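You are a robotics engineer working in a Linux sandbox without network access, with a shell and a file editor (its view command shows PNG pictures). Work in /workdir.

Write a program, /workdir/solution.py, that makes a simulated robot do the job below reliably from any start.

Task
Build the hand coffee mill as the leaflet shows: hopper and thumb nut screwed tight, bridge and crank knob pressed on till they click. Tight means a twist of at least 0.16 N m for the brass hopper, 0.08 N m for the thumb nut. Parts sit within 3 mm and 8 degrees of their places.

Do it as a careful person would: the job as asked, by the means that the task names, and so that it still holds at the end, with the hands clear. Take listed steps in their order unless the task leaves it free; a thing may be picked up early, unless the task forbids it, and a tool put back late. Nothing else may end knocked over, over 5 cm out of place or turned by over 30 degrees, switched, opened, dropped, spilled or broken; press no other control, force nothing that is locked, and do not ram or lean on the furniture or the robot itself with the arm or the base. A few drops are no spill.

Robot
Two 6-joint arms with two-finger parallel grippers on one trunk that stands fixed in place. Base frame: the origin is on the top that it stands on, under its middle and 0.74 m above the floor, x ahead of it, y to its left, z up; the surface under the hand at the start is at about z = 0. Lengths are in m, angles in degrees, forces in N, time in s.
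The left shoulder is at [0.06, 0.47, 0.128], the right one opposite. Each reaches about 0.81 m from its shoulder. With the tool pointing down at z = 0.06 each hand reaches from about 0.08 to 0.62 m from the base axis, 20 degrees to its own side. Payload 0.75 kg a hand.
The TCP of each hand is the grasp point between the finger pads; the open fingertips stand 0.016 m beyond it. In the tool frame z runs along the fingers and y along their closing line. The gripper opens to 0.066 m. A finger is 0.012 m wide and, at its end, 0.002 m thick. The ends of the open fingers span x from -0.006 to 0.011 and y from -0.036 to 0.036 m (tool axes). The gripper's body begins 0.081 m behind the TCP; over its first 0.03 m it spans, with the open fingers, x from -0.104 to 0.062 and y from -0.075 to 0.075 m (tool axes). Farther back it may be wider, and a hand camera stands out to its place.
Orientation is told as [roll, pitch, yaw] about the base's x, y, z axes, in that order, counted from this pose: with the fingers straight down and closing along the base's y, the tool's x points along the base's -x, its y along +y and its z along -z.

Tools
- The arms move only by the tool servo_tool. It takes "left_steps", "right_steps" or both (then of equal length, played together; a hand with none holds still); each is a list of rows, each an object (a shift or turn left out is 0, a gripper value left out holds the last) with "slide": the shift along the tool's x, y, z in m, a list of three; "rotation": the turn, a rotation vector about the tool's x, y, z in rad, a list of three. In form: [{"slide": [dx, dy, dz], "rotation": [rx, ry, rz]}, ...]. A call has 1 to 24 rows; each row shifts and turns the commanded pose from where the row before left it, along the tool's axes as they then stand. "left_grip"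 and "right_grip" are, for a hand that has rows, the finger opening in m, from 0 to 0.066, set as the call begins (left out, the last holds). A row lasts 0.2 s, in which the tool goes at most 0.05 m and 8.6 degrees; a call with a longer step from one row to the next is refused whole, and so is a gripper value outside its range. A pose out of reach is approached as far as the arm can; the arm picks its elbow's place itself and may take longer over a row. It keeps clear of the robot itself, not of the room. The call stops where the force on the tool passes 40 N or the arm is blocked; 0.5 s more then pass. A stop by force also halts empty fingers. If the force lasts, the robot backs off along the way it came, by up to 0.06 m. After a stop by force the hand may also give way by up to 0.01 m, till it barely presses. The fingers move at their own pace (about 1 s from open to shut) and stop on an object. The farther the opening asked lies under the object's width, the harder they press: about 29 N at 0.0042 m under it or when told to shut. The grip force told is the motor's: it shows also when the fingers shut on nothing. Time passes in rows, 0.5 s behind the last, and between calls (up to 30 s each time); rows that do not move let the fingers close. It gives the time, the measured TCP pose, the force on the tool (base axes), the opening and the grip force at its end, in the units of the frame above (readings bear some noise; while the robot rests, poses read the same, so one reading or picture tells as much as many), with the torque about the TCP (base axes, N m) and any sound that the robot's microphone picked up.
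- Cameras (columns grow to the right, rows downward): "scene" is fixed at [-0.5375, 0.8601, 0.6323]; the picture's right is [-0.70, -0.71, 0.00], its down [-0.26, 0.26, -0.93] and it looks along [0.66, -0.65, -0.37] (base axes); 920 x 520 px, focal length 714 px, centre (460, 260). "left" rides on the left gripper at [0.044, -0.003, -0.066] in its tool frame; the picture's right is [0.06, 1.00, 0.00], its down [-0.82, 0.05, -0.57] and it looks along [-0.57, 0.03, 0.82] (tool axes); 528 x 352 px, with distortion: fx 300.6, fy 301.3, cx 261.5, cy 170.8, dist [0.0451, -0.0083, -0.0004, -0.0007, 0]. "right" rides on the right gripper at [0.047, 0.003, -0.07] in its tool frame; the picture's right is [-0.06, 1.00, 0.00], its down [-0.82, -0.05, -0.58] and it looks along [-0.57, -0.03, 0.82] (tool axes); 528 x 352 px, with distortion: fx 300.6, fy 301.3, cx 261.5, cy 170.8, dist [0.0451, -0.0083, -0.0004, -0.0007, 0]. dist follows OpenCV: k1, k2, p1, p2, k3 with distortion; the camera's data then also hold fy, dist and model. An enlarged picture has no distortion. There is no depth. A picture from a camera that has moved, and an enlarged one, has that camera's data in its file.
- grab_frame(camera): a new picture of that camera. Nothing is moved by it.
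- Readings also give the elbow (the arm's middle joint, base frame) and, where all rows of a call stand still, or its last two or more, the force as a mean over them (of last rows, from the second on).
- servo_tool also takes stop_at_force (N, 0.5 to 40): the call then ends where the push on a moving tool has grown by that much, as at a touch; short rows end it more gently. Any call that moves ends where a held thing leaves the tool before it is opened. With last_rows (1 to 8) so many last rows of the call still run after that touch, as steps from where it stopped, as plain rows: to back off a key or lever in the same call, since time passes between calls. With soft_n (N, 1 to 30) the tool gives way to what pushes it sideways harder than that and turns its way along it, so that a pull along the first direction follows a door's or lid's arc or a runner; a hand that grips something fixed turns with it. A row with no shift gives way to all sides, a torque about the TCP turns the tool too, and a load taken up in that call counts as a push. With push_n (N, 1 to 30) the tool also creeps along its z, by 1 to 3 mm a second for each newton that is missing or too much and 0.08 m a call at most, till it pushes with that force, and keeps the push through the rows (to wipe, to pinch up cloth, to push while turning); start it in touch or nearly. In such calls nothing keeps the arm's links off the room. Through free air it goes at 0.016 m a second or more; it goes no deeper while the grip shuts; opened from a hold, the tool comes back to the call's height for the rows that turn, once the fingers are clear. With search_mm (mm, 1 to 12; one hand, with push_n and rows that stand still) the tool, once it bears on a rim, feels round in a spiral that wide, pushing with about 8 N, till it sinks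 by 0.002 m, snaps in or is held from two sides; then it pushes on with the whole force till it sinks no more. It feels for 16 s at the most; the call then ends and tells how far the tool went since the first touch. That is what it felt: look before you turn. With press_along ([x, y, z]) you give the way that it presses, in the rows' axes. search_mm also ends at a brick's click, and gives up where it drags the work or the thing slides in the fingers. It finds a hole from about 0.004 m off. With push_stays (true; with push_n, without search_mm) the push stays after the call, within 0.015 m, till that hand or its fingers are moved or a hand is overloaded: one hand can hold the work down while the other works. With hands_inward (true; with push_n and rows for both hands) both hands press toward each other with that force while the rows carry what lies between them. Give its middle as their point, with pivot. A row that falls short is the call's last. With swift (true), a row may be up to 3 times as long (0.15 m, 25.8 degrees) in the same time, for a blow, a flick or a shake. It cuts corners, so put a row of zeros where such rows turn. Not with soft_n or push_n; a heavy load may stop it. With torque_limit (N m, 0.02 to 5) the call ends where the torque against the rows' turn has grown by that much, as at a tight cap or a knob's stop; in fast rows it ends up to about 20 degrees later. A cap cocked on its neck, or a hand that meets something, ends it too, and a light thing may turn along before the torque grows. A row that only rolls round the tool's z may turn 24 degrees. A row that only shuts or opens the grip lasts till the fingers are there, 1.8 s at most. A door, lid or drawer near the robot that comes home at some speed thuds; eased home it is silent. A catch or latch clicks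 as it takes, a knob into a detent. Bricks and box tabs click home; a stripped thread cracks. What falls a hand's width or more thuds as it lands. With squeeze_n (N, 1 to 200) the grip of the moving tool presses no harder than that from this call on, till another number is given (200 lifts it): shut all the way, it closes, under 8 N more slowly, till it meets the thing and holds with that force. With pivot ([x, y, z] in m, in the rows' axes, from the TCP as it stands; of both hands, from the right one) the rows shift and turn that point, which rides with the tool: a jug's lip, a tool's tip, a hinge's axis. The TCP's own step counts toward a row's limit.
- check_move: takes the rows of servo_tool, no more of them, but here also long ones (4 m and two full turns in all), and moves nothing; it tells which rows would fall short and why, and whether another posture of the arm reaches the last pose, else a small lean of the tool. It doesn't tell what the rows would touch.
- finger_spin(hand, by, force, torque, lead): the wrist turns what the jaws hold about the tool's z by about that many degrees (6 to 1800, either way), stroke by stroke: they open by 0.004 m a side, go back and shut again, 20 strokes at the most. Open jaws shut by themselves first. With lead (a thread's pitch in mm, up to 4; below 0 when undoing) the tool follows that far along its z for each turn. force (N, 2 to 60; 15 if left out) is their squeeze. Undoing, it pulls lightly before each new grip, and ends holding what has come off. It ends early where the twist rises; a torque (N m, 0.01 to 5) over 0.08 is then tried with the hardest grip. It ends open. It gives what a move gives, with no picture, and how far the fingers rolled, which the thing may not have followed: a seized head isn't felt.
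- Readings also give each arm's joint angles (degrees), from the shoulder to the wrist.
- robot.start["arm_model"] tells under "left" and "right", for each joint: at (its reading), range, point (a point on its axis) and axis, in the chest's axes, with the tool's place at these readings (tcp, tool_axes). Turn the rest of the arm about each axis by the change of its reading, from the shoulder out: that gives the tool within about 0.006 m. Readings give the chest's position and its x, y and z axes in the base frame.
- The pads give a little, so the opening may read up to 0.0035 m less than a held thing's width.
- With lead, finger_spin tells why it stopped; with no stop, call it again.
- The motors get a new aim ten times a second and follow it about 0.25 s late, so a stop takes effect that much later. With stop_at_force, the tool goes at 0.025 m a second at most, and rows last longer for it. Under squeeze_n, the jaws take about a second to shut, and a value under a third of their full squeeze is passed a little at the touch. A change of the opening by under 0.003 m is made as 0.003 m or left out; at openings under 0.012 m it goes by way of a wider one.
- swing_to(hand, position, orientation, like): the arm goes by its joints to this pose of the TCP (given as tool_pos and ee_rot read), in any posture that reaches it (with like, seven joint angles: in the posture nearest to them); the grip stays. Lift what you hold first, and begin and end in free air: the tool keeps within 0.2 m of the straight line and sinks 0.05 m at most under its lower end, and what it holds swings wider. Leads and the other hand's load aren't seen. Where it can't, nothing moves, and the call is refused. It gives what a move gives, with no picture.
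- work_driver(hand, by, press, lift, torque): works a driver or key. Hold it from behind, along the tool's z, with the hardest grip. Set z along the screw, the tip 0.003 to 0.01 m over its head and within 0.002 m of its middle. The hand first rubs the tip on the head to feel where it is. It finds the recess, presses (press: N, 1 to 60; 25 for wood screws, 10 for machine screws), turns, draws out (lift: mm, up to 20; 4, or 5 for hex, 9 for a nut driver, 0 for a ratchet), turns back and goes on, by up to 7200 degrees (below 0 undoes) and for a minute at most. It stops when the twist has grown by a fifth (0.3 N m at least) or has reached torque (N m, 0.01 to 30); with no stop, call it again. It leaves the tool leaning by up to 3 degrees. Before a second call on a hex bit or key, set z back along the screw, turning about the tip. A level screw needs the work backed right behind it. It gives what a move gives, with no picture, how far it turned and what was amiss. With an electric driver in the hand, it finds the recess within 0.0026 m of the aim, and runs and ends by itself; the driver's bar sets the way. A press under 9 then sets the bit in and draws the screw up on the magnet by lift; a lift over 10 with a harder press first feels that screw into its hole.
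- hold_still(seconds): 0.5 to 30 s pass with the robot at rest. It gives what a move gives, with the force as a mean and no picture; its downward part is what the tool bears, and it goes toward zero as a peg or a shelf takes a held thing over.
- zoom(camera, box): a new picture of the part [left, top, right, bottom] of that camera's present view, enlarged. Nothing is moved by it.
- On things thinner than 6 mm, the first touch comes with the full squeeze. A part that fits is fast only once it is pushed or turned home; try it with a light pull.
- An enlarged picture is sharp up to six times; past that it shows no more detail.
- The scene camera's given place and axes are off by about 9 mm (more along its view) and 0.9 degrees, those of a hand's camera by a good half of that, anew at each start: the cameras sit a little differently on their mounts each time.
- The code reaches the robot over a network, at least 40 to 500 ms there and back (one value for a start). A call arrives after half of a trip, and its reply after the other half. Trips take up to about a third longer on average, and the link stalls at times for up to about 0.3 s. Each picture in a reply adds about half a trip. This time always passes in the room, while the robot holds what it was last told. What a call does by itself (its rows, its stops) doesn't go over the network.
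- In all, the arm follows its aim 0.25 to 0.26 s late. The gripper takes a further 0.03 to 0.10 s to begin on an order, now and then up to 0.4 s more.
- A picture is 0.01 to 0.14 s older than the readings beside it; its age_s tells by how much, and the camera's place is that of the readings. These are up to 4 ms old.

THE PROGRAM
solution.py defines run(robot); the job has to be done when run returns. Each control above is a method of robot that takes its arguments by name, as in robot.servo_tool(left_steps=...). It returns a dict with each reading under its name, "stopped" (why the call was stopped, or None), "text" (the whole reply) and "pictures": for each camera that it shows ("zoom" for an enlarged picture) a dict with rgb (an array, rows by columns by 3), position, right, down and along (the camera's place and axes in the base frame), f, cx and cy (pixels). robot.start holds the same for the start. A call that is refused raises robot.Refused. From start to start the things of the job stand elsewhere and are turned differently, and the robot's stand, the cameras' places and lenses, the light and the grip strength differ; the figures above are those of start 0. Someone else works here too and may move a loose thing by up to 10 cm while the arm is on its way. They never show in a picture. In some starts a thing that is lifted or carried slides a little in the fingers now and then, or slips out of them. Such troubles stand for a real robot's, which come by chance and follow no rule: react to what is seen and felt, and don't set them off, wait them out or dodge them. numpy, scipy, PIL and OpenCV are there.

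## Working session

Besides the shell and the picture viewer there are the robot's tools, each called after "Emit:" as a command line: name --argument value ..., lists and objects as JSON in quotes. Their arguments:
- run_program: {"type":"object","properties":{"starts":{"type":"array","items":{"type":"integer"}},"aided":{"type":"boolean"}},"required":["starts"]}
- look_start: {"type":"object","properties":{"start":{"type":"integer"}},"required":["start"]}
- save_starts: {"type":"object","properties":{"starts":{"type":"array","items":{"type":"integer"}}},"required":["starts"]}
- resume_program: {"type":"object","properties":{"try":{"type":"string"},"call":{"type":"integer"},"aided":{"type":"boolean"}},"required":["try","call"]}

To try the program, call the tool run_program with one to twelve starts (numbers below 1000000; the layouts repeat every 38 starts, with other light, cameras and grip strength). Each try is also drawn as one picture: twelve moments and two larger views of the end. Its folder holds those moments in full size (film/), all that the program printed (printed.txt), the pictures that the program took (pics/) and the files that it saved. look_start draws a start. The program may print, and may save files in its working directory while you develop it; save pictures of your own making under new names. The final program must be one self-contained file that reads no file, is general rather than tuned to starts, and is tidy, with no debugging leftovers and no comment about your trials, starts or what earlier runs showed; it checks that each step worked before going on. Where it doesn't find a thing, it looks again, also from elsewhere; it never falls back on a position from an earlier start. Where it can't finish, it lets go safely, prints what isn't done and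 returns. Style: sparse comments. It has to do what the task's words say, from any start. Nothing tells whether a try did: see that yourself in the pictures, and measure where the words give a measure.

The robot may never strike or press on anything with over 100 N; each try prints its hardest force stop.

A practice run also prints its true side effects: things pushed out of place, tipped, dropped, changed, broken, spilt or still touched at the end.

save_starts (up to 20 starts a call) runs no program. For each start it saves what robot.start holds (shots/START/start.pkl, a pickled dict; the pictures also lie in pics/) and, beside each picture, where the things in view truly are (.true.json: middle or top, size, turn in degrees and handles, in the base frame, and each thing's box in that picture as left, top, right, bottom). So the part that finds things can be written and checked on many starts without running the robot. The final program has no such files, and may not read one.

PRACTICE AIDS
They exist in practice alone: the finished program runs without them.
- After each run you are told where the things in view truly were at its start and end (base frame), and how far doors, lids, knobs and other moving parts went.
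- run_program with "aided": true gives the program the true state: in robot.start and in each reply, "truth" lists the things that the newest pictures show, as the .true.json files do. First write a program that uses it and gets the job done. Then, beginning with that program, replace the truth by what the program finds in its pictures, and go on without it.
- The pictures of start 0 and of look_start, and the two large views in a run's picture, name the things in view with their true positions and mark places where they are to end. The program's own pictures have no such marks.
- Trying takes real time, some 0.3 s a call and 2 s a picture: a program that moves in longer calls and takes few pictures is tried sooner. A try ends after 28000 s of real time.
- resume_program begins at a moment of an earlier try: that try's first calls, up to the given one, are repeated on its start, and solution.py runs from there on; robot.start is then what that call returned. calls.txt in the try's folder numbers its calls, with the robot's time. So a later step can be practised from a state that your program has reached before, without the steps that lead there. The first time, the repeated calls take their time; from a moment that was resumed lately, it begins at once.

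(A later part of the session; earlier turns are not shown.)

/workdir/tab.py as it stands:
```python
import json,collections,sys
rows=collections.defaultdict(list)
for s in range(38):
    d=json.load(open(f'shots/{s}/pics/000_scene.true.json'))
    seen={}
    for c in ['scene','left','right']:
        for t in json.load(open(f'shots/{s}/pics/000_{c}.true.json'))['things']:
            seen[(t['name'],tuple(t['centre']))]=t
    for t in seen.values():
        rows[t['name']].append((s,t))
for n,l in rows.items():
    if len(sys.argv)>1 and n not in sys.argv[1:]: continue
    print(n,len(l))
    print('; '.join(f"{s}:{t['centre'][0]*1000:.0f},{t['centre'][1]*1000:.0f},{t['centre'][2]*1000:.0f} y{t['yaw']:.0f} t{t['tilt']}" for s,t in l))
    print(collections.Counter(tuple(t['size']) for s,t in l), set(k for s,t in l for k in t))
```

```bash
cd /workdir && sed -n 140,275p src/p9*.py
```

```text
                self.face_front([self.sight_case(arm, *view) for arm in self.arms[::-1] for view in views])
                if self.at_site(1.3):
                    return
            for thing in [thing for thing in self.loose if 0.08 < thing.middle[0] < 0.5 and abs(thing.middle[1]) < 0.095]:
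                self.rearrange(self.locate(thing.kind, thing))
            self.slide_case(min(self.arms, key=lambda arm: norm(self.case.middle - arm.shoulder)))
        raise Trouble('the case will not go to its place')

    def at_site(self, slack=1.0):
        off = gap_to(self.case.T, SITE) / slack
        return norm(off[:2]) < 0.014 and abs(off[5]) < 8 * DEG

    def next_stands(self):
        """Where to drag the case, best first. The fingers only turn it while it slides along x, so that may take several legs."""
        here = flattened(self.case.T)
        needed = gap_to(here, SITE)[5]
        space = Space(self.clutter([self.case]) + [board.solids[0] for board in self.boards])
        rim = np.vstack([Shape().loop(oblong(half, half, z), 10).points for half, z in ((62, 5), (56, 30), (56, 60))] + [CASE.shape.corners[:8]])

        def turn_within(dx):
            return min(8 * abs(dx), 70 * DEG)

        def stand(place, share):
            most = turn_within(place[0] - here[0, 3])
            return pose((*place, 0), EZ * (heading(here[:3, 0]) + share * np.clip(needed, -most, most)))

        def cost(T):
            room = np.array([space.distances(apply(step, rim)).min() for step in between(here, T, 8)])
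            off = gap_to(T, SITE)
            rest = abs(off[5]) - 0.8 * turn_within(off[0])
            legs = (norm(off[:2]) > MM) + (rest > 5 * DEG) * 2 + max(rest, 0) / (100 * DEG)
            tight = np.maximum(0.003 - room, 0).mean() / MM - 20 * min(room[4:].min(), 0.012)
            return legs + tight + 3 * abs(T[1, 3] - here[1, 3]) + 2 * abs(off[1]) + abs(T[0, 3] - here[0, 3])

        places = product((0.195, 0.24, 0.29, 0.335), np.arange(-0.06, 0.05, 0.012))
        places = [place for place in places if abs(place[0] - here[0, 3]) > 0.035] + [SITE[:2, 3]] * (norm(gap_to(here, SITE)[:2]) > 0.01)
        return sorted((min((stand(place, share) for place in places), key=cost) for share in (1, 0.5, 0)), key=cost)

    def slide_case(self, arm):
        def usable(arm, held):
            postures, path = [arm.solve(self.case.T @ inv(held))], between(self.case.T, goal, 6)
            for T in path:
                postures.append(arm.solve(T @ inv(held), postures[-1]) if arm.room(postures[-1]) > 0 else None)
            travel = unit(gap_to(self.case.T, goal)[:3])
            return strain(arm, *postures) + 15 * abs((path[2] @ inv(held))[:3, 0] @ travel)

        self.sight_case(arm)
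        for goal in self.next_stands():
            grip = self.plan_grip(arm, self.case, UPRIGHT + (25,), usable)
            if grip:
                break
        if not grip or not self.close_on(arm, self.case, grip):
            return
        held, first = arm.held.T, self.case.T
        goal = goal @ pose(turn=EZ * np.clip(gap_to(first, goal)[5] / 4, -3 * DEG, 3 * DEG))
        try:
            for _ in range(2):
                off = gap_to(flattened(arm.tool() @ held), goal)
                say('slide', off / U)  #D
                if norm(off[:2]) > 5 * MM:
                    arm.move(shifted(goal, EZ * (arm.tool() @ held)[2, 3]) @ inv(held), 0.06,
                             force=7 * EZ + 2 * unit(off[:3]) * min(norm(off[:3]) / 0.015, 1))
        finally:
            last = flattened(arm.tool() @ held)
            self.case.T = last @ pose(turn=EZ * gap_to(last, first)[5] * 0.45)
            self.calibration.new_stand(self.case.T)
        self.let_go(arm, OPEN)
        self.rise(arm, 0.04)
        self.sight_case(arm)
        say('  slid', gap_to(last, self.case.T) / U)  #D

    def drawer_at(self, out, up=0.0, aside=0.0, yaw=0.0):
        return self.case.T @ pose(np.array([aside, 38 - out, 14 + up]) * MM, EZ * yaw * DEG) @ pose(-0.045 * EY)

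    def pusher(self, out, z=0.024):
        """The left hand with its fingers behind the drawer's knob."""
        return self.case.T @ pose((0, -0.0782 - out, z + TIP), hand_turn(90 * DEG))

    def face_opening(self):
        if not self.at_site(1.8):
            self.place_case()
        self.park(self.right)
        self.go(self.left, self.left.solve(self.pusher(0.06, 0.085)), OPEN)
        self.see_mill(self.left)

    def slide_drawer(self):
        """One rear corner goes in first; then the drawer is moved over against that side and straightened."""
        def usable(arm, held):
            if abs(held[1, 3]) > 0.01 or abs(held[1, 0]) < 0.7:
                return np.inf
            return self.plan_put(arm, held, self.drawer_at(108, 3), 0.07, turns=[0])[0] + 20 * (held[0, 1] > 0)

        def move(*where):
            arm.move(self.drawer_at(*where) @ inv(arm.held.T), 0.03, learn=False)
            say('drawer', where, gap_to(self.drawer_at(*where), arm.tool() @ arm.held.T) / U)  #D
            return (inv(self.drawer_at(*where)) @ arm.tool() @ arm.held.T)[1, 3] > -0.009

        self.face_opening()
        arm = self.fetch(DRAWER, usable)
        self.go(arm, arm.solve(self.drawer_at(112, 12) @ inv(arm.held.T)))
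        for _ in range(3):
            self.see_held(arm)
            arm.settle(self.drawer_at(106, 2.5, -4, 8) @ inv(arm.held.T))
            way_in = ((100, 2, -4, 8), (97, 0, -4, 8), (88.5, 0, -4, 8), (88.5, 0, 1.5, 8), (86.5, 0, 1.5, 3), (80, 0, 1, 0), (66,), (46,))
            if all(move(*where) for where in way_in):
                self.release(arm, OPEN)
                return self.rise(arm, 0.05)
            move(112, 3)
        raise Trouble('the drawer does not go into its opening')

    def push_drawer(self):
        arm, drawer = self.left, self.fresh
        self.face_opening()
        arm.move(self.pusher(0.07), 0.06, 0)
        arm.settle(self.pusher(0.065), MM, 2)
        arm.move(self.pusher(0.002), 0.04, learn=False)
        inward = self.case.T[:3, 1]
        for force in self.drawer_forces:
            arm.move(self.pusher(-0.001), 0.03, force=inward * force)
            out = (self.pusher(0) - arm.tool())[:3, 3] @ inward
            say('drawer out', force, out / MM)  #D
            if out < 1.2 * MM:
                break
        arm.move(self.pusher(out + 0.02), 0.05, learn=False)
        self.rise(arm, 0.07)
        drawer.T = pose((0, -0.0065, 0.014))
        self.visit(arm, apply(self.case.T, (0, -0.05, 0.035)), 0.2, -105, 12)
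        self.see_mill(arm, 0.014)
        starts = [shifted(drawer.T, -EY * out) for out in (0, 0.004, 0.01, 0.02)]
        score, T = self.see_part(arm, drawer, starts, stiffness((MM, 5 * MM, MM), DEG), 0.003, (0, -0.055, 0.02), 0.09)
        marks = opening_marks(arm.look(self.case.middle, 0.2), self.case.T)
        say('  opening', np.array(marks))  #D
        if marks and marks[0] > 0.6:
            drawer.T = pose((0, -0.11, 0))
            self.disown('is not in the case')
        if score > 0.35 and T[1, 3] < -0.009:
```

```bash
cd /workdir && cat src/p4*.py src/p7*.py
```

```text
# ---------------------------------------------------------------- one arm

FINGERS_DOWN = np.diag([-1.0, 1.0, -1.0])
OPEN = 0.066
TIP = 0.016
SAG = np.array([0, 2.5, 1.95, 6.4, 2.05, 0]) * DEG
PLAY = np.array([0.25, 0.12, 0.1, 0.12, 0.06, 0.32]) * DEG
LOADED_PLAY = np.array([0, 1.2, 1.1, 0, 0, 0]) * DEG
JITTER = np.array([0.07, 0.12, 0.22, 0.2, 0.25, 0.2]) * DEG
GAIN = np.array([43, 265, 227, 10.4, 37, 10.4])
ERROR_SIZES = np.r_[np.array([1.5, 1.2, 1.2, 4, 4, 4]) * DEG, [4 * MM] * 3, [0.45 * DEG] * 3, np.array([1.0, 1.5, 2.0, 2.0]) * DEG]


class Trouble(Exception):
    pass


class Overload(Trouble):
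    pass


class NoWay(Trouble):
    pass


def hand_turn(facing, lean=0.0):
    """The tool's axes: the camera looks toward `facing`, and the fingers lean that way from straight down."""
    return rot(EZ * facing) @ rot(-EY * lean) @ FINGERS_DOWN


class Arm:
    """Kinematics and motion. Poses are true ones: the errors learnt from pictures are taken into account."""

    def __init__(self, robot, side):
        self.robot, self.side = robot, side
        self.sign = 1 if side == 'left' else -1
        start, used = robot.start, [0, 1, 3, 4, 5, 6]
        model = start['arm_model'][side]
        chest = pose(start['chest position'], squared_up(np.transpose(start['chest axes'])))
        self.q0 = np.array(model['at'])[used] * DEG
        self.limits = np.array(model['range'])[used] * DEG
        self.pivots = apply(chest, np.array(model['point'])[used])
        self.axes = unit(np.array(model['axis'])[used]) @ chest[:3, :3].T
        self.home = chest @ pose(model['tcp'], squared_up(np.transpose(model['tool_axes'])))
        self.shoulder = self.pivots[1]
        picture = start['pictures'][side]
        self.told_mount = inv(self.home) @ View(picture).told
        self.lens = picture['f'], np.array([picture['cx'], picture['cy']]), np.array(picture['rgb'].shape[1::-1])
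        self.errors = np.zeros(16)
        self.q, self.gap, self.twist, self.force = self.q0.copy(), start[side + '_finger_gap'], 0.0, 0.0
        self.lag = np.zeros(6)
        self.drift = np.zeros((6, 2))
        self.drift_doubt = np.tile(np.diag([0.25, 0.1]) ** 2 * DEG ** 2, (6, 1, 1))
        self.aim = self.chain(self.q - SAG * self.load(self.q))[0]
        self.held, self.dropped, self.width = None, None, 0.0
        self.lost, self.clicked, self.parked, self.busy = False, False, False, False

    def chain(self, q):
        R, t = np.eye(3), np.zeros(3)
        axes, pivots = np.empty((6, 3)), np.empty((6, 3))
        for j in range(6):
            axes[j], pivots[j] = R @ self.axes[j], R @ self.pivots[j] + t
            R = R @ rot(self.axes[j] * (q[j] - self.q0[j]))
            t = pivots[j] - R @ self.pivots[j]
        T = pose(t, R) @ self.home
        return T, np.vstack([np.cross(axes, T[:3, 3] - pivots).T, axes.T]), pivots

    def load(self, q):
        T, J, _ = self.chain(q)
        return J.T @ np.r_[-EZ, 0.1 * T[1, 2], -0.1 * T[0, 2], 0]

    def bend(self, q):
        return self.errors[:6] + np.r_[0, self.errors[12:], 0] * self.load(q)

    def tool(self, q=None):
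        q = self.q if q is None else q
        return self.chain(q + self.bend(q))[0]

    @property
    def mount(self):
        return self.told_mount @ pose(self.errors[6:9], self.errors[9:12])

    def invert(self, T, q):
        q = q.copy()
        for _ in range(25):
            now, J, _ = self.chain(q)
            miss = gap_to(now, T)
            if abs(miss).max() < 1e-6:
                return q
            step = np.linalg.solve(J.T @ J + 1e-7 * np.eye(6), J.T @ miss)
            q += step / max(1, abs(step).max() / 0.5)
        return None

    def solve(self, T, near=None):
        """The motor angles for a true pose, or None."""
        if near is None:
            wrist = T[:3, 3] - 0.2 * T[:3, 2] - self.shoulder
            if norm(wrist) > 0.6:
                return None
            near = np.array([0, 0, 100, 0, 75, 0]) * DEG
            near[0] = wrap(self.q0[0] + self.axes[0, 2] * (heading(wrist) - heading(self.pivots[4] - self.shoulder)))
            seed = self.chain(near)[0]
            near[5] = rotvec(seed.T[:3, :3] @ rot(turn_between(T[:3, 2], seed[:3, 2])) @ T[:3, :3])[2] * (self.axes[5] @ self.home[:3, 2])
            q = self.solve(T, near)
            if q is not None and q[4] + self.errors[4] < 0:
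                q = self.solve(T, np.r_[q[:3], q[3] + np.pi, -q[4] - 2 * self.errors[4], q[5] + np.pi])
            return None if q is None else wrap(q)
        q = self.invert(T, near + self.bend(near))
        return None if q is None else q - self.bend(q - self.errors[:6])

    def room(self, q):
        """The least angle left to a joint's end or to a stretched or flipped posture."""
        if q is None:
            return -1.0
        return float(min((q - self.limits[:, 0]).min(), (self.limits[:, 1] - q).min(), q[2] - 27 * DEG, 156 * DEG - q[2], q[4] - 12 * DEG))

    def read(self, reply):
        side = self.side
        if side + '_tool_pos' in reply:
            turn = Rotation.from_euler('xyz', reply[side + '_ee_rot'], degrees=True).as_matrix() @ FINGERS_DOWN
            q = np.array(reply[side + '_joint angles'])[[0, 1, 3, 4, 5, 6]] * DEG
            fine = self.invert(pose(reply[side + '_tool_pos'], turn), q)
            self.q = fine if fine is not None and abs(fine - q).max() < DEG else q
            self.gap, self.twist = reply[side + '_finger_gap'], -np.array(reply[side + '_torque']) @ turn[:, 2]
            self.force = norm(reply[side + '_ft_force'])
            self.clicked |= 'snap' in reply['text'] or 'click' in reply['text']

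    def aim_for(self, q, lag, force=None):
        """What to command for the motors to rest at q, pushing with a force."""
        push = 0 if force is None else self.chain(q)[1][:3].T @ force / GAIN
        load = self.load(q)
        return q - SAG * load - self.drift[:, 0] + (PLAY + LOADED_PLAY * abs(load) + self.drift[:, 1]) * lag + push

    def send(self, aims, grip=None, **options):
        """Plays commanded joint angles, one a row. True if the torque limit ended it; any other stop is trouble."""
        rows = []
        for q in aims:
            T = self.chain(q)[0]
            first, gap = self.aim, gap_to(self.aim, T)
            parts = int(max(norm(gap[:3]) / 0.048, norm(gap[3:]) / (8.3 * DEG))) + 1
            for k in range(1, parts + 1):
                goal = nudged(first, gap * k / parts)
                step, self.aim = inv(self.aim) @ goal, goal
                rows.append({'slide': step[:3, 3].tolist(), 'rotation': rotvec(step).tolist()})
        if grip is not None:
            options[self.side + '_grip'] = float(np.clip(grip, 0, OPEN))
        rows = rows or [{'slide': [0.0, 0.0, 0.0]}]
        for first in range(0, len(rows), 24):
            reply = self.robot.servo_tool(**{self.side + '_steps': rows[first:first + 24]}, **options)
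            options.pop(self.side + '_grip', None)
            self.read(reply)
            if reply['stopped'] or 'short' in reply['text']:
                tight = 'torque grew' in reply['text']
                self.aim, self.lag, self.lost = self.chain(self.q if tight else self.aim_for(self.q, 0))[0], np.zeros(6), True
                if tight:
                    return True
                if 'left the tool' in reply['text']:
                    if not self.held:
                        reached = min(range(len(aims)), key=lambda k: norm(aims[k] - self.q), default=0)
                        return self.send(aims[reached:], **options)
                    self.lose()
                error = Overload if 'force on the tool passed' in reply['text'] else Trouble
                raise error('the %s arm %s' % (self.side, (reply['stopped'] or 'fell short').split(';')[0]))
        return False

    def lose(self):
        self.dropped, self.held = Thing(self.held.kind, self.tool() @ self.held.T), None

    def play(self, path, grip=None, learn=True, force=None):
        """Follows motor angles, leading each joint by its friction, and then takes the lead off so that it rests."""
        aims, before, start = [], self.q, self.q
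        for q in path:
            self.lag = np.clip(self.lag + (q - before) / (0.03 * DEG), -1, 1)
            aims.append(self.aim_for(q, self.lag, force))
            before = q
        lag, self.lag = self.lag, np.zeros(6)
        self.send(aims + aims[-1:] * 2 + [self.aim_for(before, self.lag, force)], grip)
        if learn and force is None:
            self.learn(start, before, lag)

    def learn(self, start, goal, lag):
        """Updates each joint's sag and friction from where it came to rest."""
        miss = self.q - goal
        if self.lost or abs(miss).max() > 1.4 * DEG:
            self.aim, self.lost = self.chain(self.aim_for(self.q, 0))[0], False
            return
        stirred = np.maximum(abs(goal - start), abs(self.q - start)) > 0.1 * DEG
        for j in np.flatnonzero(stirred & (abs(lag) > 0.99)):
            doubt = self.drift_doubt[j] + np.diag([0.04 * DEG + min(0.01 * abs(goal - start).max(), 0.12 * DEG), 0.015 * DEG]) ** 2
            h = np.array([1, -lag[j]])
            gain = doubt @ h / (h @ doubt @ h + JITTER[j] ** 2)
            self.drift[j] += gain * miss[j]
            self.drift_doubt[j] = doubt - np.outer(gain, h @ doubt)

    @staticmethod
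    def timing(rows):
        n = int(np.ceil(rows + min(2.0, 1.5 * rows)))
        speed = np.minimum(np.minimum(np.arange(n) + 0.5, n - 0.5 - np.arange(n)), 2.5)
        return np.cumsum(speed) / speed.sum()

    def straight(self, T, speed):
        q, first = self.q, self.tool()
        gap, path = gap_to(first, T), []
        for s in self.timing(max(norm(gap[:3]) / (0.2 * speed), norm(gap[3:]) / (6.5 * DEG), 0.01)):
            q = self.solve(nudged(first, gap * s), q)
            if self.room(q) < -8 * DEG or (q < self.limits[:, 0]).any() or (q > self.limits[:, 1]).any():
                raise NoWay('a pose is out of reach of the %s arm' % self.side)
            path.append(q)
        return path

    def move(self, T, speed=0.1, grip=None, learn=True, force=None):
        self.play(self.straight(T, speed), grip, learn, force)

    def relax(self):
        self.play([self.q], learn=False)

    def roll(self, to, push=0.0, rate=8, **options):
        """Turns the last joint alone, while the hand pushes down."""
        start, rows = self.q, int(abs(to - self.q[5]) / DEG / rate) + 1
        down = self.solve(shifted(self.tool(), -2 * MM * EZ), start) - start
        lag = np.clip(down / (0.1 * DEG), -1, 1) * (push > 0) * (0, 1, 1, 0, 1, 0)
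        lag[5] = np.sign(to - start[5])
        angles = np.r_[np.linspace(start[5], to, rows + 1)[1:], [to] * 4]
        return self.send([self.aim_for(np.r_[start[:5], angle], lag, -EZ * push) for angle in angles], **options)

    def settle(self, T, within=0.6 * MM, tries=4):
        """Corrects the rest position till the fingertips are that close to the pose."""
        for _ in range(tries):
            if self.miss(T) < within:
                break
            self.move(T, 0.05)

    def miss(self, T):
        gap = gap_to(self.tool(), T)
        return max(norm(gap[:3] * (1, 1, 0.6)), 0.06 * norm(gap[3:]))

    def grip(self, opening):
        self.send([], opening)

    def look(self, target=None, size=None):
        """A picture that just holds a ball of that size at the target; else the whole view."""
        f, centre, full = self.lens
        box = np.r_[0, 0, full]
        if target is not None:
            p = apply(inv(self.tool() @ self.mount), target)
            half = np.clip(f * size / 2 / max(p[2], 0.02), full[1] / 12, full[1] / 2) * np.array([full[0] / full[1], 1])
            middle = np.clip(centre + f * p[:2] / max(p[2], 0.02), half, full - half)
            box = np.r_[middle - half, middle + half]
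        return self.snap(box)

    def snap(self, box):
        view = View(self.robot.zoom(camera=self.side, box=[int(round(v)) for v in box])['pictures']['zoom'])
        q = self.invert(view.told @ inv(self.told_mount), self.q)
        if q is not None and abs(q - self.q).max() < 2 * DEG:
            self.q = q
        view.arm, view.q, view.tool, view.camera = self, self.q, self.tool(), self.camera()
        view.blockers = [(finger_shape(round(self.gap / MM, 1)), view.tool)]
        if self.held:
            view.blockers.append((self.held.kind.shape, view.tool @ self.held.T))
        return view

    def camera(self, q=None):
        return self.tool(q) @ self.mount

    def pose_to_see(self, target, facing, lean, distance):
        turn = hand_turn(facing, lean)
        eye = np.asarray(target) - turn @ self.mount[:3, 2] * distance
        return pose(eye - turn @ self.mount[:3, 3], turn)



# ---------------------------------------------------------------- the bench and what is on it

TILES = [(0.07, 0.3), (0.07, 0.18), (0.2, 0.15), (0.2, 0.27), (0.2, 0.39), (0.33, 0.39), (0.33, 0.27), (0.33, 0.15),
         (0.46, 0.15), (0.46, 0.27), (0.46, 0.39)]
OUTER_TILES = [(0.1, 0.08), (0.2, 0.08), (0.33, 0.03), (0.46, 0.03), (0.58, 0.03), (0.58, 0.15), (0.58, 0.27), (0.58, 0.39),
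               (0.46, 0.51), (0.33, 0.51), (-0.06, 0.15), (-0.06, 0.27)]
LEFT_PARTS = (DRAWER, HOPPER, RING, BEARING, BEARING, CONE, SPINDLE)
RIGHT_PARTS = (LID, BRIDGE, CRANK, NUT, KNOB, SPACER)


class Bench:
    """Knows where things are, and moves the arms among them. Built parts are posed relative to the case."""
    vain_searches = 0

    def __init__(self, robot):
        self.arms = self.left, self.right = [Arm(robot, side) for side in ('left', 'right')]
        self.calibration = Calibration(self.arms)
        self.case, self.holder, self.built, self.loose, self.fixed, self.boards = None, None, [], [], [], []
        self.room = [box((0, -1.095, 0), (2, 0.5, 2)), box((0, 0, 0), (0.06, 0.06, 1), 0.06)]
        for arm in self.arms:
            foot = arm.shoulder * (1, 1, 0)
            self.room += [box(foot, (0.105, 0.105, 0.022), 0.04), box(foot, (0.07, 0.07, 0.16), 0.07)]
        self.unseen = {self.left: [box((0.3, 0.35, 0), (0.7, 0.35, 0.145))],
                       self.right: [box((0.3, -0.35, 0), (0.7, 0.35, 0.145)), box((0.82, 0, 0), (0.3, 0.7, 0.28))]}

    def other(self, arm):
        return self.right if arm is self.left else self.left

    def mill(self):
        return [self.case] + [Thing(part.kind, self.case.T @ part.T) for part in self.built] if self.case else []

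    def things(self, without=()):
        return [thing for thing in self.loose + self.fixed + ([] if self.case in without else self.mill()) if thing not in without]

    def shapes(self, without=()):
        return [(thing.kind.shape, thing.T) for thing in self.things(without) if thing.kind is not LEAFLET]

    def clutter(self, without=()):
        """All that stands on the table or the boards."""
        return self.room + [solid for thing in self.things(without) for solid in thing.solids] + [
            solid for board in self.boards for solid in board.solids[1:]]

    def space(self, arm, without=()):
        other = self.other(arm)
        balls = [ball for ball in arm_balls(other, other.q) if ball[3] > 0.03] + [np.r_[apply(other.tool(), -0.04 * EZ), 0.05]]
        return Space(self.clutter(without) + [board.solids[0] for board in self.boards] + sum(self.unseen.values(), [])
                     + [box((0, 0, -0.5), (2, 2, 0.5))] + [box(ball[:3], [ball[3]] * 3, ball[3]) for ball in balls])

    def off_boards(self, points):
        """How far points on the table lie outside the boards; below 0 inside."""
        sides = [(abs(apply(inv(board.T), points)[..., :2]) - (0.14, 0.13)).max(-1) for board in self.boards]
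        return np.min(sides + [np.ones(np.shape(points)[:-1])], 0)

    def way_to(self, arm, goal, grip=None):
        paths = (route(arm, self.space(arm), goal, grip, margin) for margin in (0.02, 0.012, 0.006) if goal is not None)
        return next(filter(None, paths), None)

    def go(self, arm, goal, grip=None):
        path = self.way_to(arm, goal, grip)
        if not path:
            raise NoWay('the %s arm has no free way' % arm.side)
        arm.parked = False
        arm.play(path, grip)

    def park(self, arm):
        if not arm.parked:
            self.go(arm, arm.solve(pose((0.33, 0.39 * arm.sign, 0.26), hand_turn(-0.3 * arm.sign))), None if arm.held else OPEN)
            arm.parked = True

    def make_way(self, arm):
        if not self.other(arm).busy:
            self.park(self.other(arm))

    def visit(self, arm, target, distance, turn=0, lean=0):
        """Brings the camera to a free place from which it sees the target, as near as may be to the one asked for."""
        self.make_way(arm)
        space, facing = self.space(arm), heading(target - arm.shoulder) + turn * DEG * arm.sign
        options = product((0, 20, -20, 45, -45, 90, -90), (0, 10, -10, 20, -20, 32), (0, 0.03, 0.06, 0.1))
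        for aside, more, farther in sorted(options, key=lambda o: abs(o[0]) / 2 + abs(o[1]) + 400 * o[2]):
            q = arm.solve(arm.pose_to_see(target, facing + aside * DEG, (lean + more) * DEG, distance + farther))
            if arm.room(q) > 3 * DEG:
                balls = arm_balls(arm, q, None if arm.held else OPEN, arm.held)
                if space.clearance(balls) > 0.018 and (balls[:, 2] - balls[:, 3]).min() > 0.082:
                    return self.go(arm, q, None if arm.held else OPEN)
        raise NoWay('the %s arm has no place to look from' % arm.side)

    def learn_fingers(self, arm):
        for gap in (0.02, OPEN):
            arm.grip(gap)
            view = arm.snap([110, 20, 418, 225])
            fingers, view.blockers = view.blockers[0][0].bare(), []
            fit = match(view, fingers, view.tool, stiffness(6 * MM, 0.5 * DEG), 0.016, depths=(0.86, 0.93, 1, 1.07, 1.15))
            say('fingers', arm.side, fit.score, gap_to(view.tool, fit.T) / U)  #D
            self.calibration.add_tips(view, fit)

    def seek_case(self, arm):
        around = self.case.middle if self.case else np.array([0.36, 0, 0.045])
        for turn, distance in ((0, 0.34), (45, 0.34), (-45, 0.4)):
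            self.visit(arm, around, distance, turn)
            view = arm.look()
            fit = find_case(view, around, 0.15)
            note('case', view, fit)  #D
            if fit.score > 0.42 and tilt_of(fit.T) < 15 * DEG:
                self.calibration.new_stand(like_turn(fit.T, self.case.T) if self.case else fit.T)
                self.calibration.add(view, fit)
                self.case = Thing(CASE, self.calibration.case)
                return view, fit
        raise Trouble('the case is not to be seen')

    def sight_case(self, arm, turn=0, lean=0, distance=0.25):
        self.visit(arm, self.case.middle, distance, turn, lean)
        view = arm.look(self.case.middle, 0.2)
        fit = match_case(view, self.case.T)
        note('case', view, fit, self.case.T)  #D
        if fit.score < 0.52:
            return self.seek_case(arm)
        self.calibration.add(view, fit)
        self.case.T = self.calibration.case
        return view, fit

    def face_front(self, sights):
        self.case.T = self.case.T @ pose(turn=EZ * find_front(sights, self.case.T))
        self.calibration.stands[-1][2] = heading(self.case.T[:3, 0])

    def calibrate(self):
        sights = []
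        for arm in self.arms:
            self.learn_fingers(arm)
        for arm in self.arms:
            sights.append(self.seek_case(arm))
            for turn, lean, distance in ((0, 15, 0.28), (55, 10, 0.27), (-50, 5, 0.27), (90, 20, 0.28), (0, -15, 0.25)):
                sights.append(self.sight_case(arm, turn, lean, distance))
        self.face_front(sights + [self.sight_case(self.left)])

    def tile(self, arm, x, y):
        target = np.array([x, y * arm.sign, 0.02])
        self.visit(arm, target, 0.31, 0, np.interp(norm((target - arm.shoulder)[:2]), (0.15, 0.5), (-38, -10)))
        return arm.snap((112, 71, 412, 271))

    def survey(self):
        """Maps both halves of the table. A part that is missed here is searched for when it is needed."""
        for arm, kind, parts in ((self.left, BURR_BOARD, LEFT_PARTS), (self.right, CRANK_BOARD, RIGHT_PARTS)):
            if arm not in self.unseen:
                continue
            views = [self.tile(arm, *place) for place in TILES]
            board = find_board(views, kind, arm.sign)
            if board is None:
                raise Trouble('the %s is not to be seen' % kind.name)
            beside = Thing(HOLDER, board.T @ HOLDER_PLACE) if arm is self.left else find_leaflet(views, board.T[0, 3] + 0.12)
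            if beside is None:
                raise Trouble('the leaflet is not to be seen')
            say('board', board.T[:3, 3] / MM, heading(board.T[:3, 0]) / DEG, beside.T[:3, 3] / MM)  #D
            self.boards.append(board)
            self.fixed.append(beside)
            del self.unseen[arm]
            wanted = [part for part in parts if part is not SPINDLE]
            if arm is self.left:
                self.holder = beside
                self.loose.append(Thing(SPINDLE, beside.T))
            for part in parts:
                if part in wanted:
                    self.pick_out(arm, part, wanted, views)

    def pick_out(self, arm, kind, wanted, views):
        """Looks closely at the likeliest places of a part, and notes whichever wanted part is there."""
        tried = []
        for rolls, least in ((ROLLS[:1], 0.62), (ROLLS, 0.3)):
            for rating, T in find_part(views, kind, rolls, Space(self.clutter())):
                middle = apply(T, kind.middle)
                fresh = all(norm(middle - other) > 0.025 for other in tried) and Space(self.clutter()).distances(middle[None])[0] > 2 * MM
                if rating > least and fresh and len(tried) < 5:
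                    say('try', kind.name, rating, middle / MM)  #D
                    tried.append(middle)
                    thing = self.examine(arm, list(dict.fromkeys([kind] + wanted)), middle)
                    if thing:
                        self.loose.insert(0, thing)
                        wanted.remove(thing.kind)
                        if thing.kind is kind:
                            return thing
        return None

    def examine(self, arm, kinds, middle, known=None):
        """Looks at a place, from more sides unless a part plainly stands there, and gives the part, if any."""
        size, blockers, clutter = kinds[0].size, self.shapes([known]), Space(self.clutter([known]))
        reach, views, guessed = max(0.015, 0.25 * size), [], []
        place = np.r_[middle[:2], max(middle[2] - kinds[0].height / 2 - 0.012, 0) if known else 0]

        def weighed(rating, kind, T, eye):
            if len(views) > 1:
                rating, T = agreed(views, kind, T, eye, blockers)
            corners = apply(T, kind.shape.corners)
            sunk = max(0.009 * (self.off_boards(corners) < -3 * MM) - corners[:, 2])
            free = place[2] > 0 or clutter.distances(apply(T, kind.middle)[None])[0] > -3 * MM
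            return rating * free * np.interp(sunk, (0.005, 0.012), (1, 0.4)), kind, T

        for turn, lean, least in ((0, -5, 0.15), (55, 5, 0.3), (-55, 5, 0.38), (110, 0, 0.45)):
            self.visit(arm, middle, 0.16 + 0.5 * size, turn, lean)
            views.append(arm.look(middle, size + 2 * reach))
            guessed += [(rating, kind, T, views[-1].eye) for kind in kinds for rating, T in guesses(views[-1], kind, place, reach, blockers)]
            guessed = sorted(guessed, key=lambda guess: -guess[0])[:20]
            ranked = [weighed(*guess) for guess in guessed if guess[0] > 0.6 * guessed[0][0]]
            rating, kind, T = max(ranked, key=lambda item: item[0], default=(0, None, None))
            if rating < least:
                say('examined', kinds[0].name, rating)  #D
                return None
            note(kind.name, views[-1], Fit(T, rating, 0, None))  #D
            rival = max([other for other, _, there in ranked if abs(there[:3, 2] @ T[:3, 2]) < 0.94], default=0)
            T, sure = right_way_round(views, kind, T)
            plain = kind is not CRANK and tilt_of(tidied(kind, T)) < 3 * DEG
            if sure and rating > max(0.62, rival + 0.06) and (plain or len(views) > 1):
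                break
        say('examined', kinds[0].name, rating, rival, len(views), kind.name, apply(T, kind.middle) / MM, tilt_of(T) / DEG)  #D
        return self.rested(Thing(kind, tidied(kind, T)))

    def rested(self, thing):
        """Sets a part's height so that it stands on the table or a board, where it nearly does."""
        corners = apply(thing.T, thing.kind.shape.corners)
        low = corners[corners[:, 2] < corners[:, 2].min() + 1.5 * MM].mean(0)
        outside, z = self.off_boards(low), corners[:, 2].min()
        ground = 0.009 * (outside < 0 if abs(outside) > 0.008 else z > 0.004)
        if abs(ground - z) < 0.008:
            thing.T = shifted(thing.T, EZ * (ground - z))
        return thing

    def arm_for(self, kind):
        return self.left if kind in LEFT_PARTS else self.right

    def locate(self, kind, known=None):
        """A fresh look at a loose part: where it was last, else all over the table, beginning near there."""
        arm = self.arm_for(kind)
        known = known or next((thing for thing in self.loose if thing.kind is kind), None)
        last = known.middle if known else np.array([0.3, 0.25 * arm.sign, 0])
        if known:
            thing = self.examine(arm if last[1] * arm.sign > -0.08 else self.other(arm), [kind], last, known)
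            self.loose.remove(known)
            if thing:
                self.loose.insert(0, thing)
                return thing
        places = [(arm, x, y) for arm in self.arms for x, y in TILES + OUTER_TILES if arm is self.left or x < 0.5 or y < 0.1]
        places.sort(key=lambda p: norm(last[:2] - (p[1], p[2] * p[0].sign)))
        for arm, x, y in places if self.vain_searches < 2 else ():
            with suppress(NoWay):
                thing = self.pick_out(arm, kind, [kind], [self.tile(arm, x, y)])
                if thing:
                    return thing
        self.vain_searches += 1
        raise Trouble('the %s is not to be found' % kind.name)
```

```bash
cd /workdir && cat dev/build.py && cat dev/ed.py && cat src/p2*.py && ls runs | tail -30
```

```text
"""build.py final | build.py [LAST step] [run folder, first step]"""
import glob,sys
src=''.join(open(f).read() for f in sorted(glob.glob('/workdir/src/p*.py')))
a=sys.argv[1:]
if a==['final']: src=''.join(l for l in src.splitlines(True) if not l.rstrip().endswith('#D'))
else:
    x=open('/workdir/dev/x0.py').read(); src+='\n\n'+x[x.index('def truth('):x.index('def load(')]+'LAST=%s; RESUME=%r\n'%(a[0] if a else 99,(a[1],int(a[2])) if len(a)>2 else None)+open('/workdir/dev/h.py').read()
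    for f in sorted(glob.glob(f'/workdir/runs/{a[1]}*/out.txt')) if len(a)>2 else (): print(f.split('/')[-2],[l.strip() for l in open(f) if l.startswith(f'===== {a[2]} ')])
open('/workdir/solution.py','w').write(src.rstrip()+'\n')
compile(src,'solution.py','exec')
def sub(f,a,b,n=1):
    f='/workdir/src/'+[x for x in __import__('os').listdir('/workdir/src') if x.startswith(f+'_')][0]
    s=open(f).read(); assert s.count(a)>=1,(f,a); assert n==0 or s.count(a)==n,(f,a,s.count(a)); open(f,'w').write(s.replace(a,b))
def swap(f,start,end,new):
    f='/workdir/src/'+[x for x in __import__('os').listdir('/workdir/src') if x.startswith(f+'_')][0]
    s=open(f).read(); assert s.count(start)==1,(f,start); i=s.index(start); j=s.index(end,i+1) if end else len(s); open(f,'w').write(s[:i]+new+s[j:])


# ---------------------------------------------------------------- the kit (mm, each part standing on z = 0)

def oblong(x, y, z):
    return [(-x, -y, z), (x, -y, z), (x, y, z), (-x, y, z)]


def hexagon(across, z):
    return [tuple(level((k + 0.5) * np.pi / 3) * across / np.sqrt(3) + z * EZ) for k in range(6)]


def case_shape(front=True):
    s = Shape()
    s.block((-61.5, 61.5), (-61.5, 61.5), (2, 14.2)).loop(oblong(61.5, 61.5, 14.3), 10).loop(oblong(61.5, 61.5, 2), 10, 0.6)
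    s.block((-56, 56), (-56, 56), (56, 76)).loop(oblong(56, 56, 76), 16).loop(oblong(56, 56, 56), 10, 0.6)
    for x, y, _ in oblong(1, 1, 0):
        s.line((56 * x, 56 * y, 56), (56 * x, 56 * y, 76), 4).line((52 * x, 52 * y, 14), (52 * x, 52 * y, 56), 6)
    a, b, c, d = oblong(52, 52, 14.3)
    s.line(b, c, 10).line(c, d, 10).line(d, a, 10)
    if front:
        s.block((-52, -28.6), (-52, 52), (14, 56)).block((28.6, 52), (-52, 52), (14, 56)).block((-29, 29), (40, 52), (14, 56))
        for x in (-1, 1):
            s.line((52 * x, -52, 14.3), (28.6 * x, -52, 14.3), 4).line((28.6 * x, -52, 14), (28.6 * x, -52, 56), 8)
    else:
        s.block((-52, 52), (-52, 52), (14, 56)).line(a, b, 10)
    collar = [(34, 76.05), (34, 80), (26.5, 80), (26.5, 90), (24.4, 90), (23.5, 89), (23.5, 80), (12.2, 80), (11.3, 79.1), (11.3, 76.05)]
    return s.turned(collar, (5, 8), (2,)).circle(4.25, 76.05, 14)


def drawer_shape():
    s, w, l, h, t = Shape(), 27.6, 45, 39.7, 3.1
    s.block((-w, t - w), (-l, l), (0, h)).block((w - t, w), (-l, l), (0, h)).block((-w, w), (-l, l), (0, 2))
    s.block((-w, w), (-l, t - l), (0, h)).block((-w, w), (l - t, l), (0, h))
    s.loop(oblong(w, l, h), 14).loop(oblong(w, l, 0), 14).loop(oblong(w - t, l - t, h), 14).loop(oblong(w - t, l - t, 2), 10, 0.5)
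    for x, y, _ in oblong(w, l, 0):
        s.line((x, y, 0), (x, y, h), 8)
    rims = [[(8 * np.cos(a), y, 20 + 8 * np.sin(a)) for a in np.arange(12) * np.pi / 6] for y in (-64, -54)]
    return s.hull(rims[0] + rims[1]).loop(rims[0], 2).loop(rims[1], 2).line(rims[0][0], rims[1][0], 6).line(rims[0][6], rims[1][6], 6)


def spindle_shape():
    profile = [(0, 0), (3, 0), (4, 1), (4, 24.5), (7, 24.5), (7, 26.7), (4, 26.7), (4, 68), (4, 110.7), (3.4, 110.8),
               (3.4, 118.8), (2.95, 118.9), (2.95, 127.4), (1.9, 129), (0, 129)]
    s = Shape().turned(profile, (7, 9, 10, 11, 12), (2, 4, 6, 7, 11, 12))
    return s.wall(3.8, 111, 3.8, 118, 5, weight=0.5)


def crank_shape():
    s = Shape().lathe([(3.7, 0), (10, 0), (10, 8), (3.7, 8)]).wall(10, 0, 10, 8, 5).loop(hexagon(7.2, 8), 3)
    s.block((9, 85), (-5.2, 5.2), (0.2, 6.8))
    for z in (0, 8):
        s.circle(10, z, 32, arc=(32, 328))
    for z in (0.2, 6.8):
        s.line((11, -5.2, z), (85, -5.2, z), 16).line((11, 5.2, z), (85, 5.2, z), 16).line((85, -5.2, z), (85, 5.2, z), 4)
    s.lathe([(0, 6.8), (4, 6.8), (4, 25), (2.8, 26), (0, 26)], (78, 0)).circle(4, 6.8, 14, (78, 0))
    return s.circle(3.2, 25.9, 16, (78, 0), 2.5).wall(4, 6.8, 4, 25, 10, (78, 0), 2.5)


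def bridge_shape():
    s = Shape().turned([(25.7, 0), (25.7, 6), (30, 6), (30, 14), (22, 14), (22, 0)], (1,), (0, 2))
    return s.turned([(14.6, 3), (14.6, 14), (12.1, 14), (11.3, 13.2), (11.3, 10), (4.7, 10), (4.7, 3)], (3, 6))


def board_shape():
    return Shape().block((-140, 140), (-130, 130), (0, 9)).loop(oblong(140, 130, 9), 40)


def leaflet_shape():
    s = Shape().block((0, 300), (-210, 210), (-3, 0)).line((0, -210, 0), (0, 210, 0), 60)
    return s.line((0, -210, 0), (80, -210, 0)).line((0, 210, 0), (80, 210, 0))


class Kind:
    """A part: its outline, its paint, its grips and its bulk as rounded boxes (middle, half sizes, corner radius).

    A grip is (x, y, width, height of the fingertips, top of the gripped face, direction of the hand or None for any).
    The paint is a test of colour: weights for the logarithms of red, green and blue, and the least sum.
    """

    def __init__(self, name, shape, paint=None, grips=(), bulk=None):
        self.name, self.shape, self.paint, self.grips = name, shape, paint, grips
        low, high = shape.corners.min(0), shape.corners.max(0)
        self.middle, self.size, self.height, self.radius = (low + high) / 2, norm(high - low), high[2], -low[0]
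        self.round = not shape.hulls
        r, h = self.radius / MM, self.height / MM / 2
        self.bulk = np.array(bulk or [(0, 0, h, r, r, h, r)], float) * MM


def round_part(profile, unseen=(), walls=(0,)):
    return Shape().turned(profile, unseen, walls)


def across(width, top, *tips):
    return [(0, 0, width, tip, top, None) for tip in tips]


RED, BLUE, BRASS = (1, -2, 1, 0.15), (-1, 0, 1, 0.15), (-1, 2, -1, 0.25)
WOOD, STEEL, DARK, LIGHT = (1, 0, -1, 0.35), (-1, 0, 1, -0.4), (0, -1, 0, -4.7), (0, 1, 0, 5.1)
PLAIN_CASE = case_shape(False)
JAMBS = Shape().line((-28.4, -52, 16), (-28.4, -52, 50), 16).line((28.4, -52, 16), (28.4, -52, 50), 16)
CASE = Kind('case', case_shape(), None, across(53, 90, 81.5),
            [(0, 0, 7, 61.5, 61.5, 7, 0), (0, 0, 45, 56, 56, 31, 0), (0, 0, 83, 26.5, 26.5, 7, 26.5)])
DRAWER = Kind('drawer', drawer_shape(), WOOD,
              [(x, y, width, 20, 40, way) for x, y, width in ((0, -28, 56), (0, -18, 56), (26, 0, 3.1), (-26, 0, 3.1)) for way in (90, -90)]
              + [(0, 43.5, 3.1, 20, 40, way) for way in (0, 180)],
              [(0, 0, 20, 28, 45, 20, 0), (0, -55, 20, 8, 10, 8, 0)])
BEARING = Kind('bearing', round_part([(4.9, 0), (11, 0), (11, 8), (4.9, 8), (4.3, 7.4), (4.3, 0.6)], (4, 5), (1,))
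               .circle(9.2, 8, 28).circle(6.05, 8, 20).circle(9.2, 0, 28).circle(6.05, 0, 20), RED, across(22, 8, 3.3))
SPINDLE = Kind('spindle', spindle_shape(), STEEL, across(8, 110, 38, 55), [(0, 0, 64.5, 4, 4, 64.5, 4)])
CONE = Kind('cone burr', round_part([(14, 0), (14, 9), (12.1, 9), (8, 20), (4.3, 20), (4.3, 0)], (2,), (0, 2)),
            STEEL, across(28, 9, 2.5))
RING = Kind('ring burr', round_part([(23, 0), (23, 26), (20, 26), (15, 0)]), BLUE, across(46, 26, 16))
HOPPER = Kind('hopper', round_part([(30, 0), (30, 62), (27, 62), (27, 32.5), (19.3, 21), (26.6, 20), (26.6, 0)], (5,)),
              BRASS, across(60, 62, 28, 38))
BRIDGE = Kind('bridge', bridge_shape(), DARK, across(60, 14, 7.5))
LID = Kind('lid', round_part([(30, 0), (30, 9), (28, 11), (4.5, 11), (4.5, 5.6), (26, 5.6), (26, 0)], (5,)),
           WOOD, across(60, 9, 2.5))
SPACER = Kind('spacer', round_part([(5.15, 0), (9, 0), (9, 8), (5.15, 8), (4.35, 7.2), (4.35, 0.8)], (4, 5), (1,)),
              LIGHT, across(18, 8, 2))
CRANK = Kind('crank', crank_shape(), DARK,
             [(x, 0, 10.4, 1.8, 6.8, way) for x in (20, 35) for way in (0, 180)] + [(78, 0, 8, 11, 25, way) for way in (90, -90)],
             [(0, 0, 4, 10, 10, 4, 10), (47, 0, 3.5, 38, 5.2, 3.5, 0), (78, 0, 13, 4, 4, 13, 4)])
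NUT = Kind('thumb nut', round_part([(4, 0), (11.75, 0), (11.75, 14.6), (0, 15), (0, 8), (3, 8)], (5,), (1,)),
           BRASS, across(24, 14.6, 4))
KNOB = Kind('crank knob', round_part([(5, 0), (13.9, 0), (13.9, 25), (11.9, 30), (0, 32), (0, 20), (4, 20)], (2, 6), (1, 2)),
            DARK, across(28, 25, 10))

SLAB, RAILS = (0, 0, 4.5, 140, 130, 4.5, 0), [(0, y, 12.5, 20, 3, 3.5, 0) for y in (30, 90)]
BURR_BOARD = Kind('burr board', board_shape(), bulk=[SLAB])
HOLDER = Kind('holder', Shape().lathe([(0, 0), (10.5, 0), (10.5, 25), (0, 25)]))
HOLDER_PLACE = pose((0.085, 0.085, 0.01))
CRANK_BOARD = Kind('crank board', board_shape(), bulk=[SLAB, *RAILS])
LEAFLET = Kind('leaflet', leaflet_shape(), bulk=[(150, 0, -50, 150, 210, 50, 0)])
LEAFLET_SLOPE = pose((0, 0, 3 * MM), -EY * 62 * DEG)
042_start63
042_start65
042_start71
043_start0
044_start38
044_start39
044_start43
044_start44
044_start45
044_start47
044_start54
044_start58
044_start62
044_start65
044_start70
044_start72
045_start47
046_start47
047_start109
047_start78
047_start79
047_start80
047_start84
047_start86
047_start87
047_start88
047_start89
047_start90
047_start91
047_start93
```

```bash
cd /workdir && cat src/p6_room.py && python3 tab.py knob | head -50
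```

```text
# ---------------------------------------------------------------- keeping clear

FINGER = np.array([(16, -1.5, 9.5, 0, 2.5), (-10, -10.5, 14, 0, 14), (-40, -21, 20, 5, 28), (-81, -21, 20, 5, 42)], float)
HAND_BODY = ([(x, y, -96, 15) for x in (-20, 0, 20) for y in range(-60, 61, 20)] + [(47, 0, -76, 16), (47, 0, -96, 16)]
             + [(x, y, -97, 16) for x in (-42, -66, -90) for y in (-20, 0, 20)]
             + [(0, y, -130, 40) for y in (-25, 25)] + [(-70, 0, -130, 40), (0, 0, -170, 42), (0, 0, -205, 42)])


@lru_cache(64)
def hand_balls(gap_mm):
    balls = list(HAND_BODY)
    for z in (16, 11, 5, -2, -10, -20, -30, -42, -56, -70):
        x0, x1, y0, y1 = (np.interp(-z, -FINGER[:, 0], FINGER[:, k]) for k in range(1, 5))
        balls += [(x, s * (gap_mm / 2 + y), z, 0) for x in np.linspace(x0, x1, 4) for y in (y0, y1) for s in (-1, 1)]
    return np.array(balls) * MM


@lru_cache(64)
def finger_shape(gap_mm):
    shape = Shape()
    for side in (-1, 1):
        def at(x, y, z):
            return x, side * (gap_mm / 2 + y), z
        a, b, b2, c, d = at(-0.94, -0.15, 15.65), at(8.92, 0, 15.9), at(8.92, 1.55, 15.9), at(-10.24, 2.46, -10), at(13.9, 13.57, -10)
        shape.line(a, c, 16).line(a, b, 10).line(b, b2, 1).line(b2, d, 16)
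        shape.hull([at(x, y, 16.2) for x in (-1.2, 9.2) for y in (-0.2, 2)]
                   + [at(x, y, z) for z, x0, x1, y0, y1 in FINGER[1:3] for x in (x0, x1) for y in (y0, y1)])
    return shape


class Thing:
    def __init__(self, kind, T):
        self.kind, self.T = kind, T

    @property
    def middle(self):
        return apply(self.T, self.kind.middle)

    @property
    def solids(self):
        return [(self.T, bulk) for bulk in self.kind.bulk]


def box(middle, half, corner=0.0):
    return np.eye(4), np.r_[middle, half, corner]


class Space:
    """Rounded boxes, and how near balls come to them."""

    def __init__(self, solids):
        backs = np.array([inv(T @ pose(box[:3])) for T, box in solids])
        self.turns, self.shifts = backs[:, :3, :3].transpose(0, 2, 1), backs[:, None, :3, 3]
        boxes = np.array([box for _, box in solids])[:, None]
        self.core, self.corner = boxes[..., 3:6] - boxes[..., 6:] * (1, 1, 0), boxes[..., 6]

    def distances(self, points):
        x, y, z = np.moveaxis(abs(points @ self.turns + self.shifts) - self.core, 2, 0)
        side = np.hypot(np.maximum(x, 0), np.maximum(y, 0)) + np.minimum(np.maximum(x, y), 0) - self.corner
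        return (np.hypot(np.maximum(side, 0), np.maximum(z, 0)) + np.minimum(np.maximum(side, z), 0)).min(0)

    def clearance(self, balls):
        return float((self.distances(balls[:, :3]) - balls[:, 3]).min())


def placed(T, balls):
    return np.c_[apply(T, balls[:, :3]), balls[:, 3]]


def arm_balls(arm, q, gap=None, held=None):
    """Balls round the fingers, the hand, the forearm and what is held."""
    tool, _, pivots = arm.chain(q + arm.bend(q))
    forearm = pivots[2] + np.linspace(0, 0.8, 5)[:, None] * (pivots[4] - pivots[2])
    balls = [placed(tool, hand_balls(round((arm.gap if gap is None else gap) / MM))), np.c_[forearm, (0.055, 0.045, 0.04, 0.04, 0.04)]]
    if held is not None:
        corners = apply(tool @ held.T, held.kind.shape.corners)
        balls.append(np.c_[corners, np.zeros(len(corners))])
    return np.vstack(balls)


def tucked(arm, q, floor, outer, inner=0.3):
    """The posture with the hand raised to a height and the wrist drawn into easy reach."""
    T = arm.tool(q)
    wrist = T[:3, 3] - 0.2 * T[:3, 2] - arm.shoulder
    rise = max(floor - T[2, 3], 0)
    out = np.hypot(wrist[0], wrist[1])
    limit = np.sqrt(max(0.57 ** 2 - (wrist[2] + rise) ** 2, 0.04))
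    return arm.solve(shifted(T, np.r_[wrist[:2] * (np.clip(out, inner, min(outer, limit)) / out - 1), rise]), q)


def sweep(arm, a, b):
    A, B = arm.tool(a), arm.tool(b)
    rows = max(norm(B[:3, 3] - A[:3, 3]) / 0.036, abs(b - a).max() / (7 * DEG), norm(gap_to(A, B)[3:]) / (7 * DEG), 0.01)
    return [a + s * (b - a) for s in arm.timing(rows)]


def route(arm, space, goal, gap=None, margin=0.02):
    """Motor angles, one set a row, that lead to the goal clear of everything; or None."""
    ends = [(arm.tool(q)[:3, 3], space.clearance(arm_balls(arm, q, gap, arm.held)) - 2 * MM) for q in (arm.q, goal)]

    def clear(q):
        tip = arm.tool(q)[:3, 3]
        need = min(margin, *(room + 0.15 * norm(tip - end) for end, room in ends))
        return space.clearance(arm_balls(arm, q, gap, arm.held)) > need

    def detours():
        yield []
        for floor in (0.08, 0.12, 0.16, 0.2, 0.24, 0.29):
            for span in ((0.6, 0.3), (0.45, 0.3), (0.35, 0.3), (0.6, 0.1)):
                first, last = tucked(arm, arm.q, floor, *span), tucked(arm, goal, floor, *span)
                yield from ([first], [last], [first, last])
        chance = np.random.default_rng(0)
        for _ in range(150):
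            yield [tucked(arm, q + chance.normal(0, 0.2, 6), chance.uniform(0.05, 0.3), 0.6) for q in (arm.q, goal)]

    for vias in detours():
        if all(arm.room(q) > 0 for q in vias):
            stops = [arm.q] + vias + [goal]
            path = [q for a, b in zip(stops, stops[1:]) for q in sweep(arm, a, b)]
            if all(clear(q) for q in path[2::4] + path):
                return path
    return None
```

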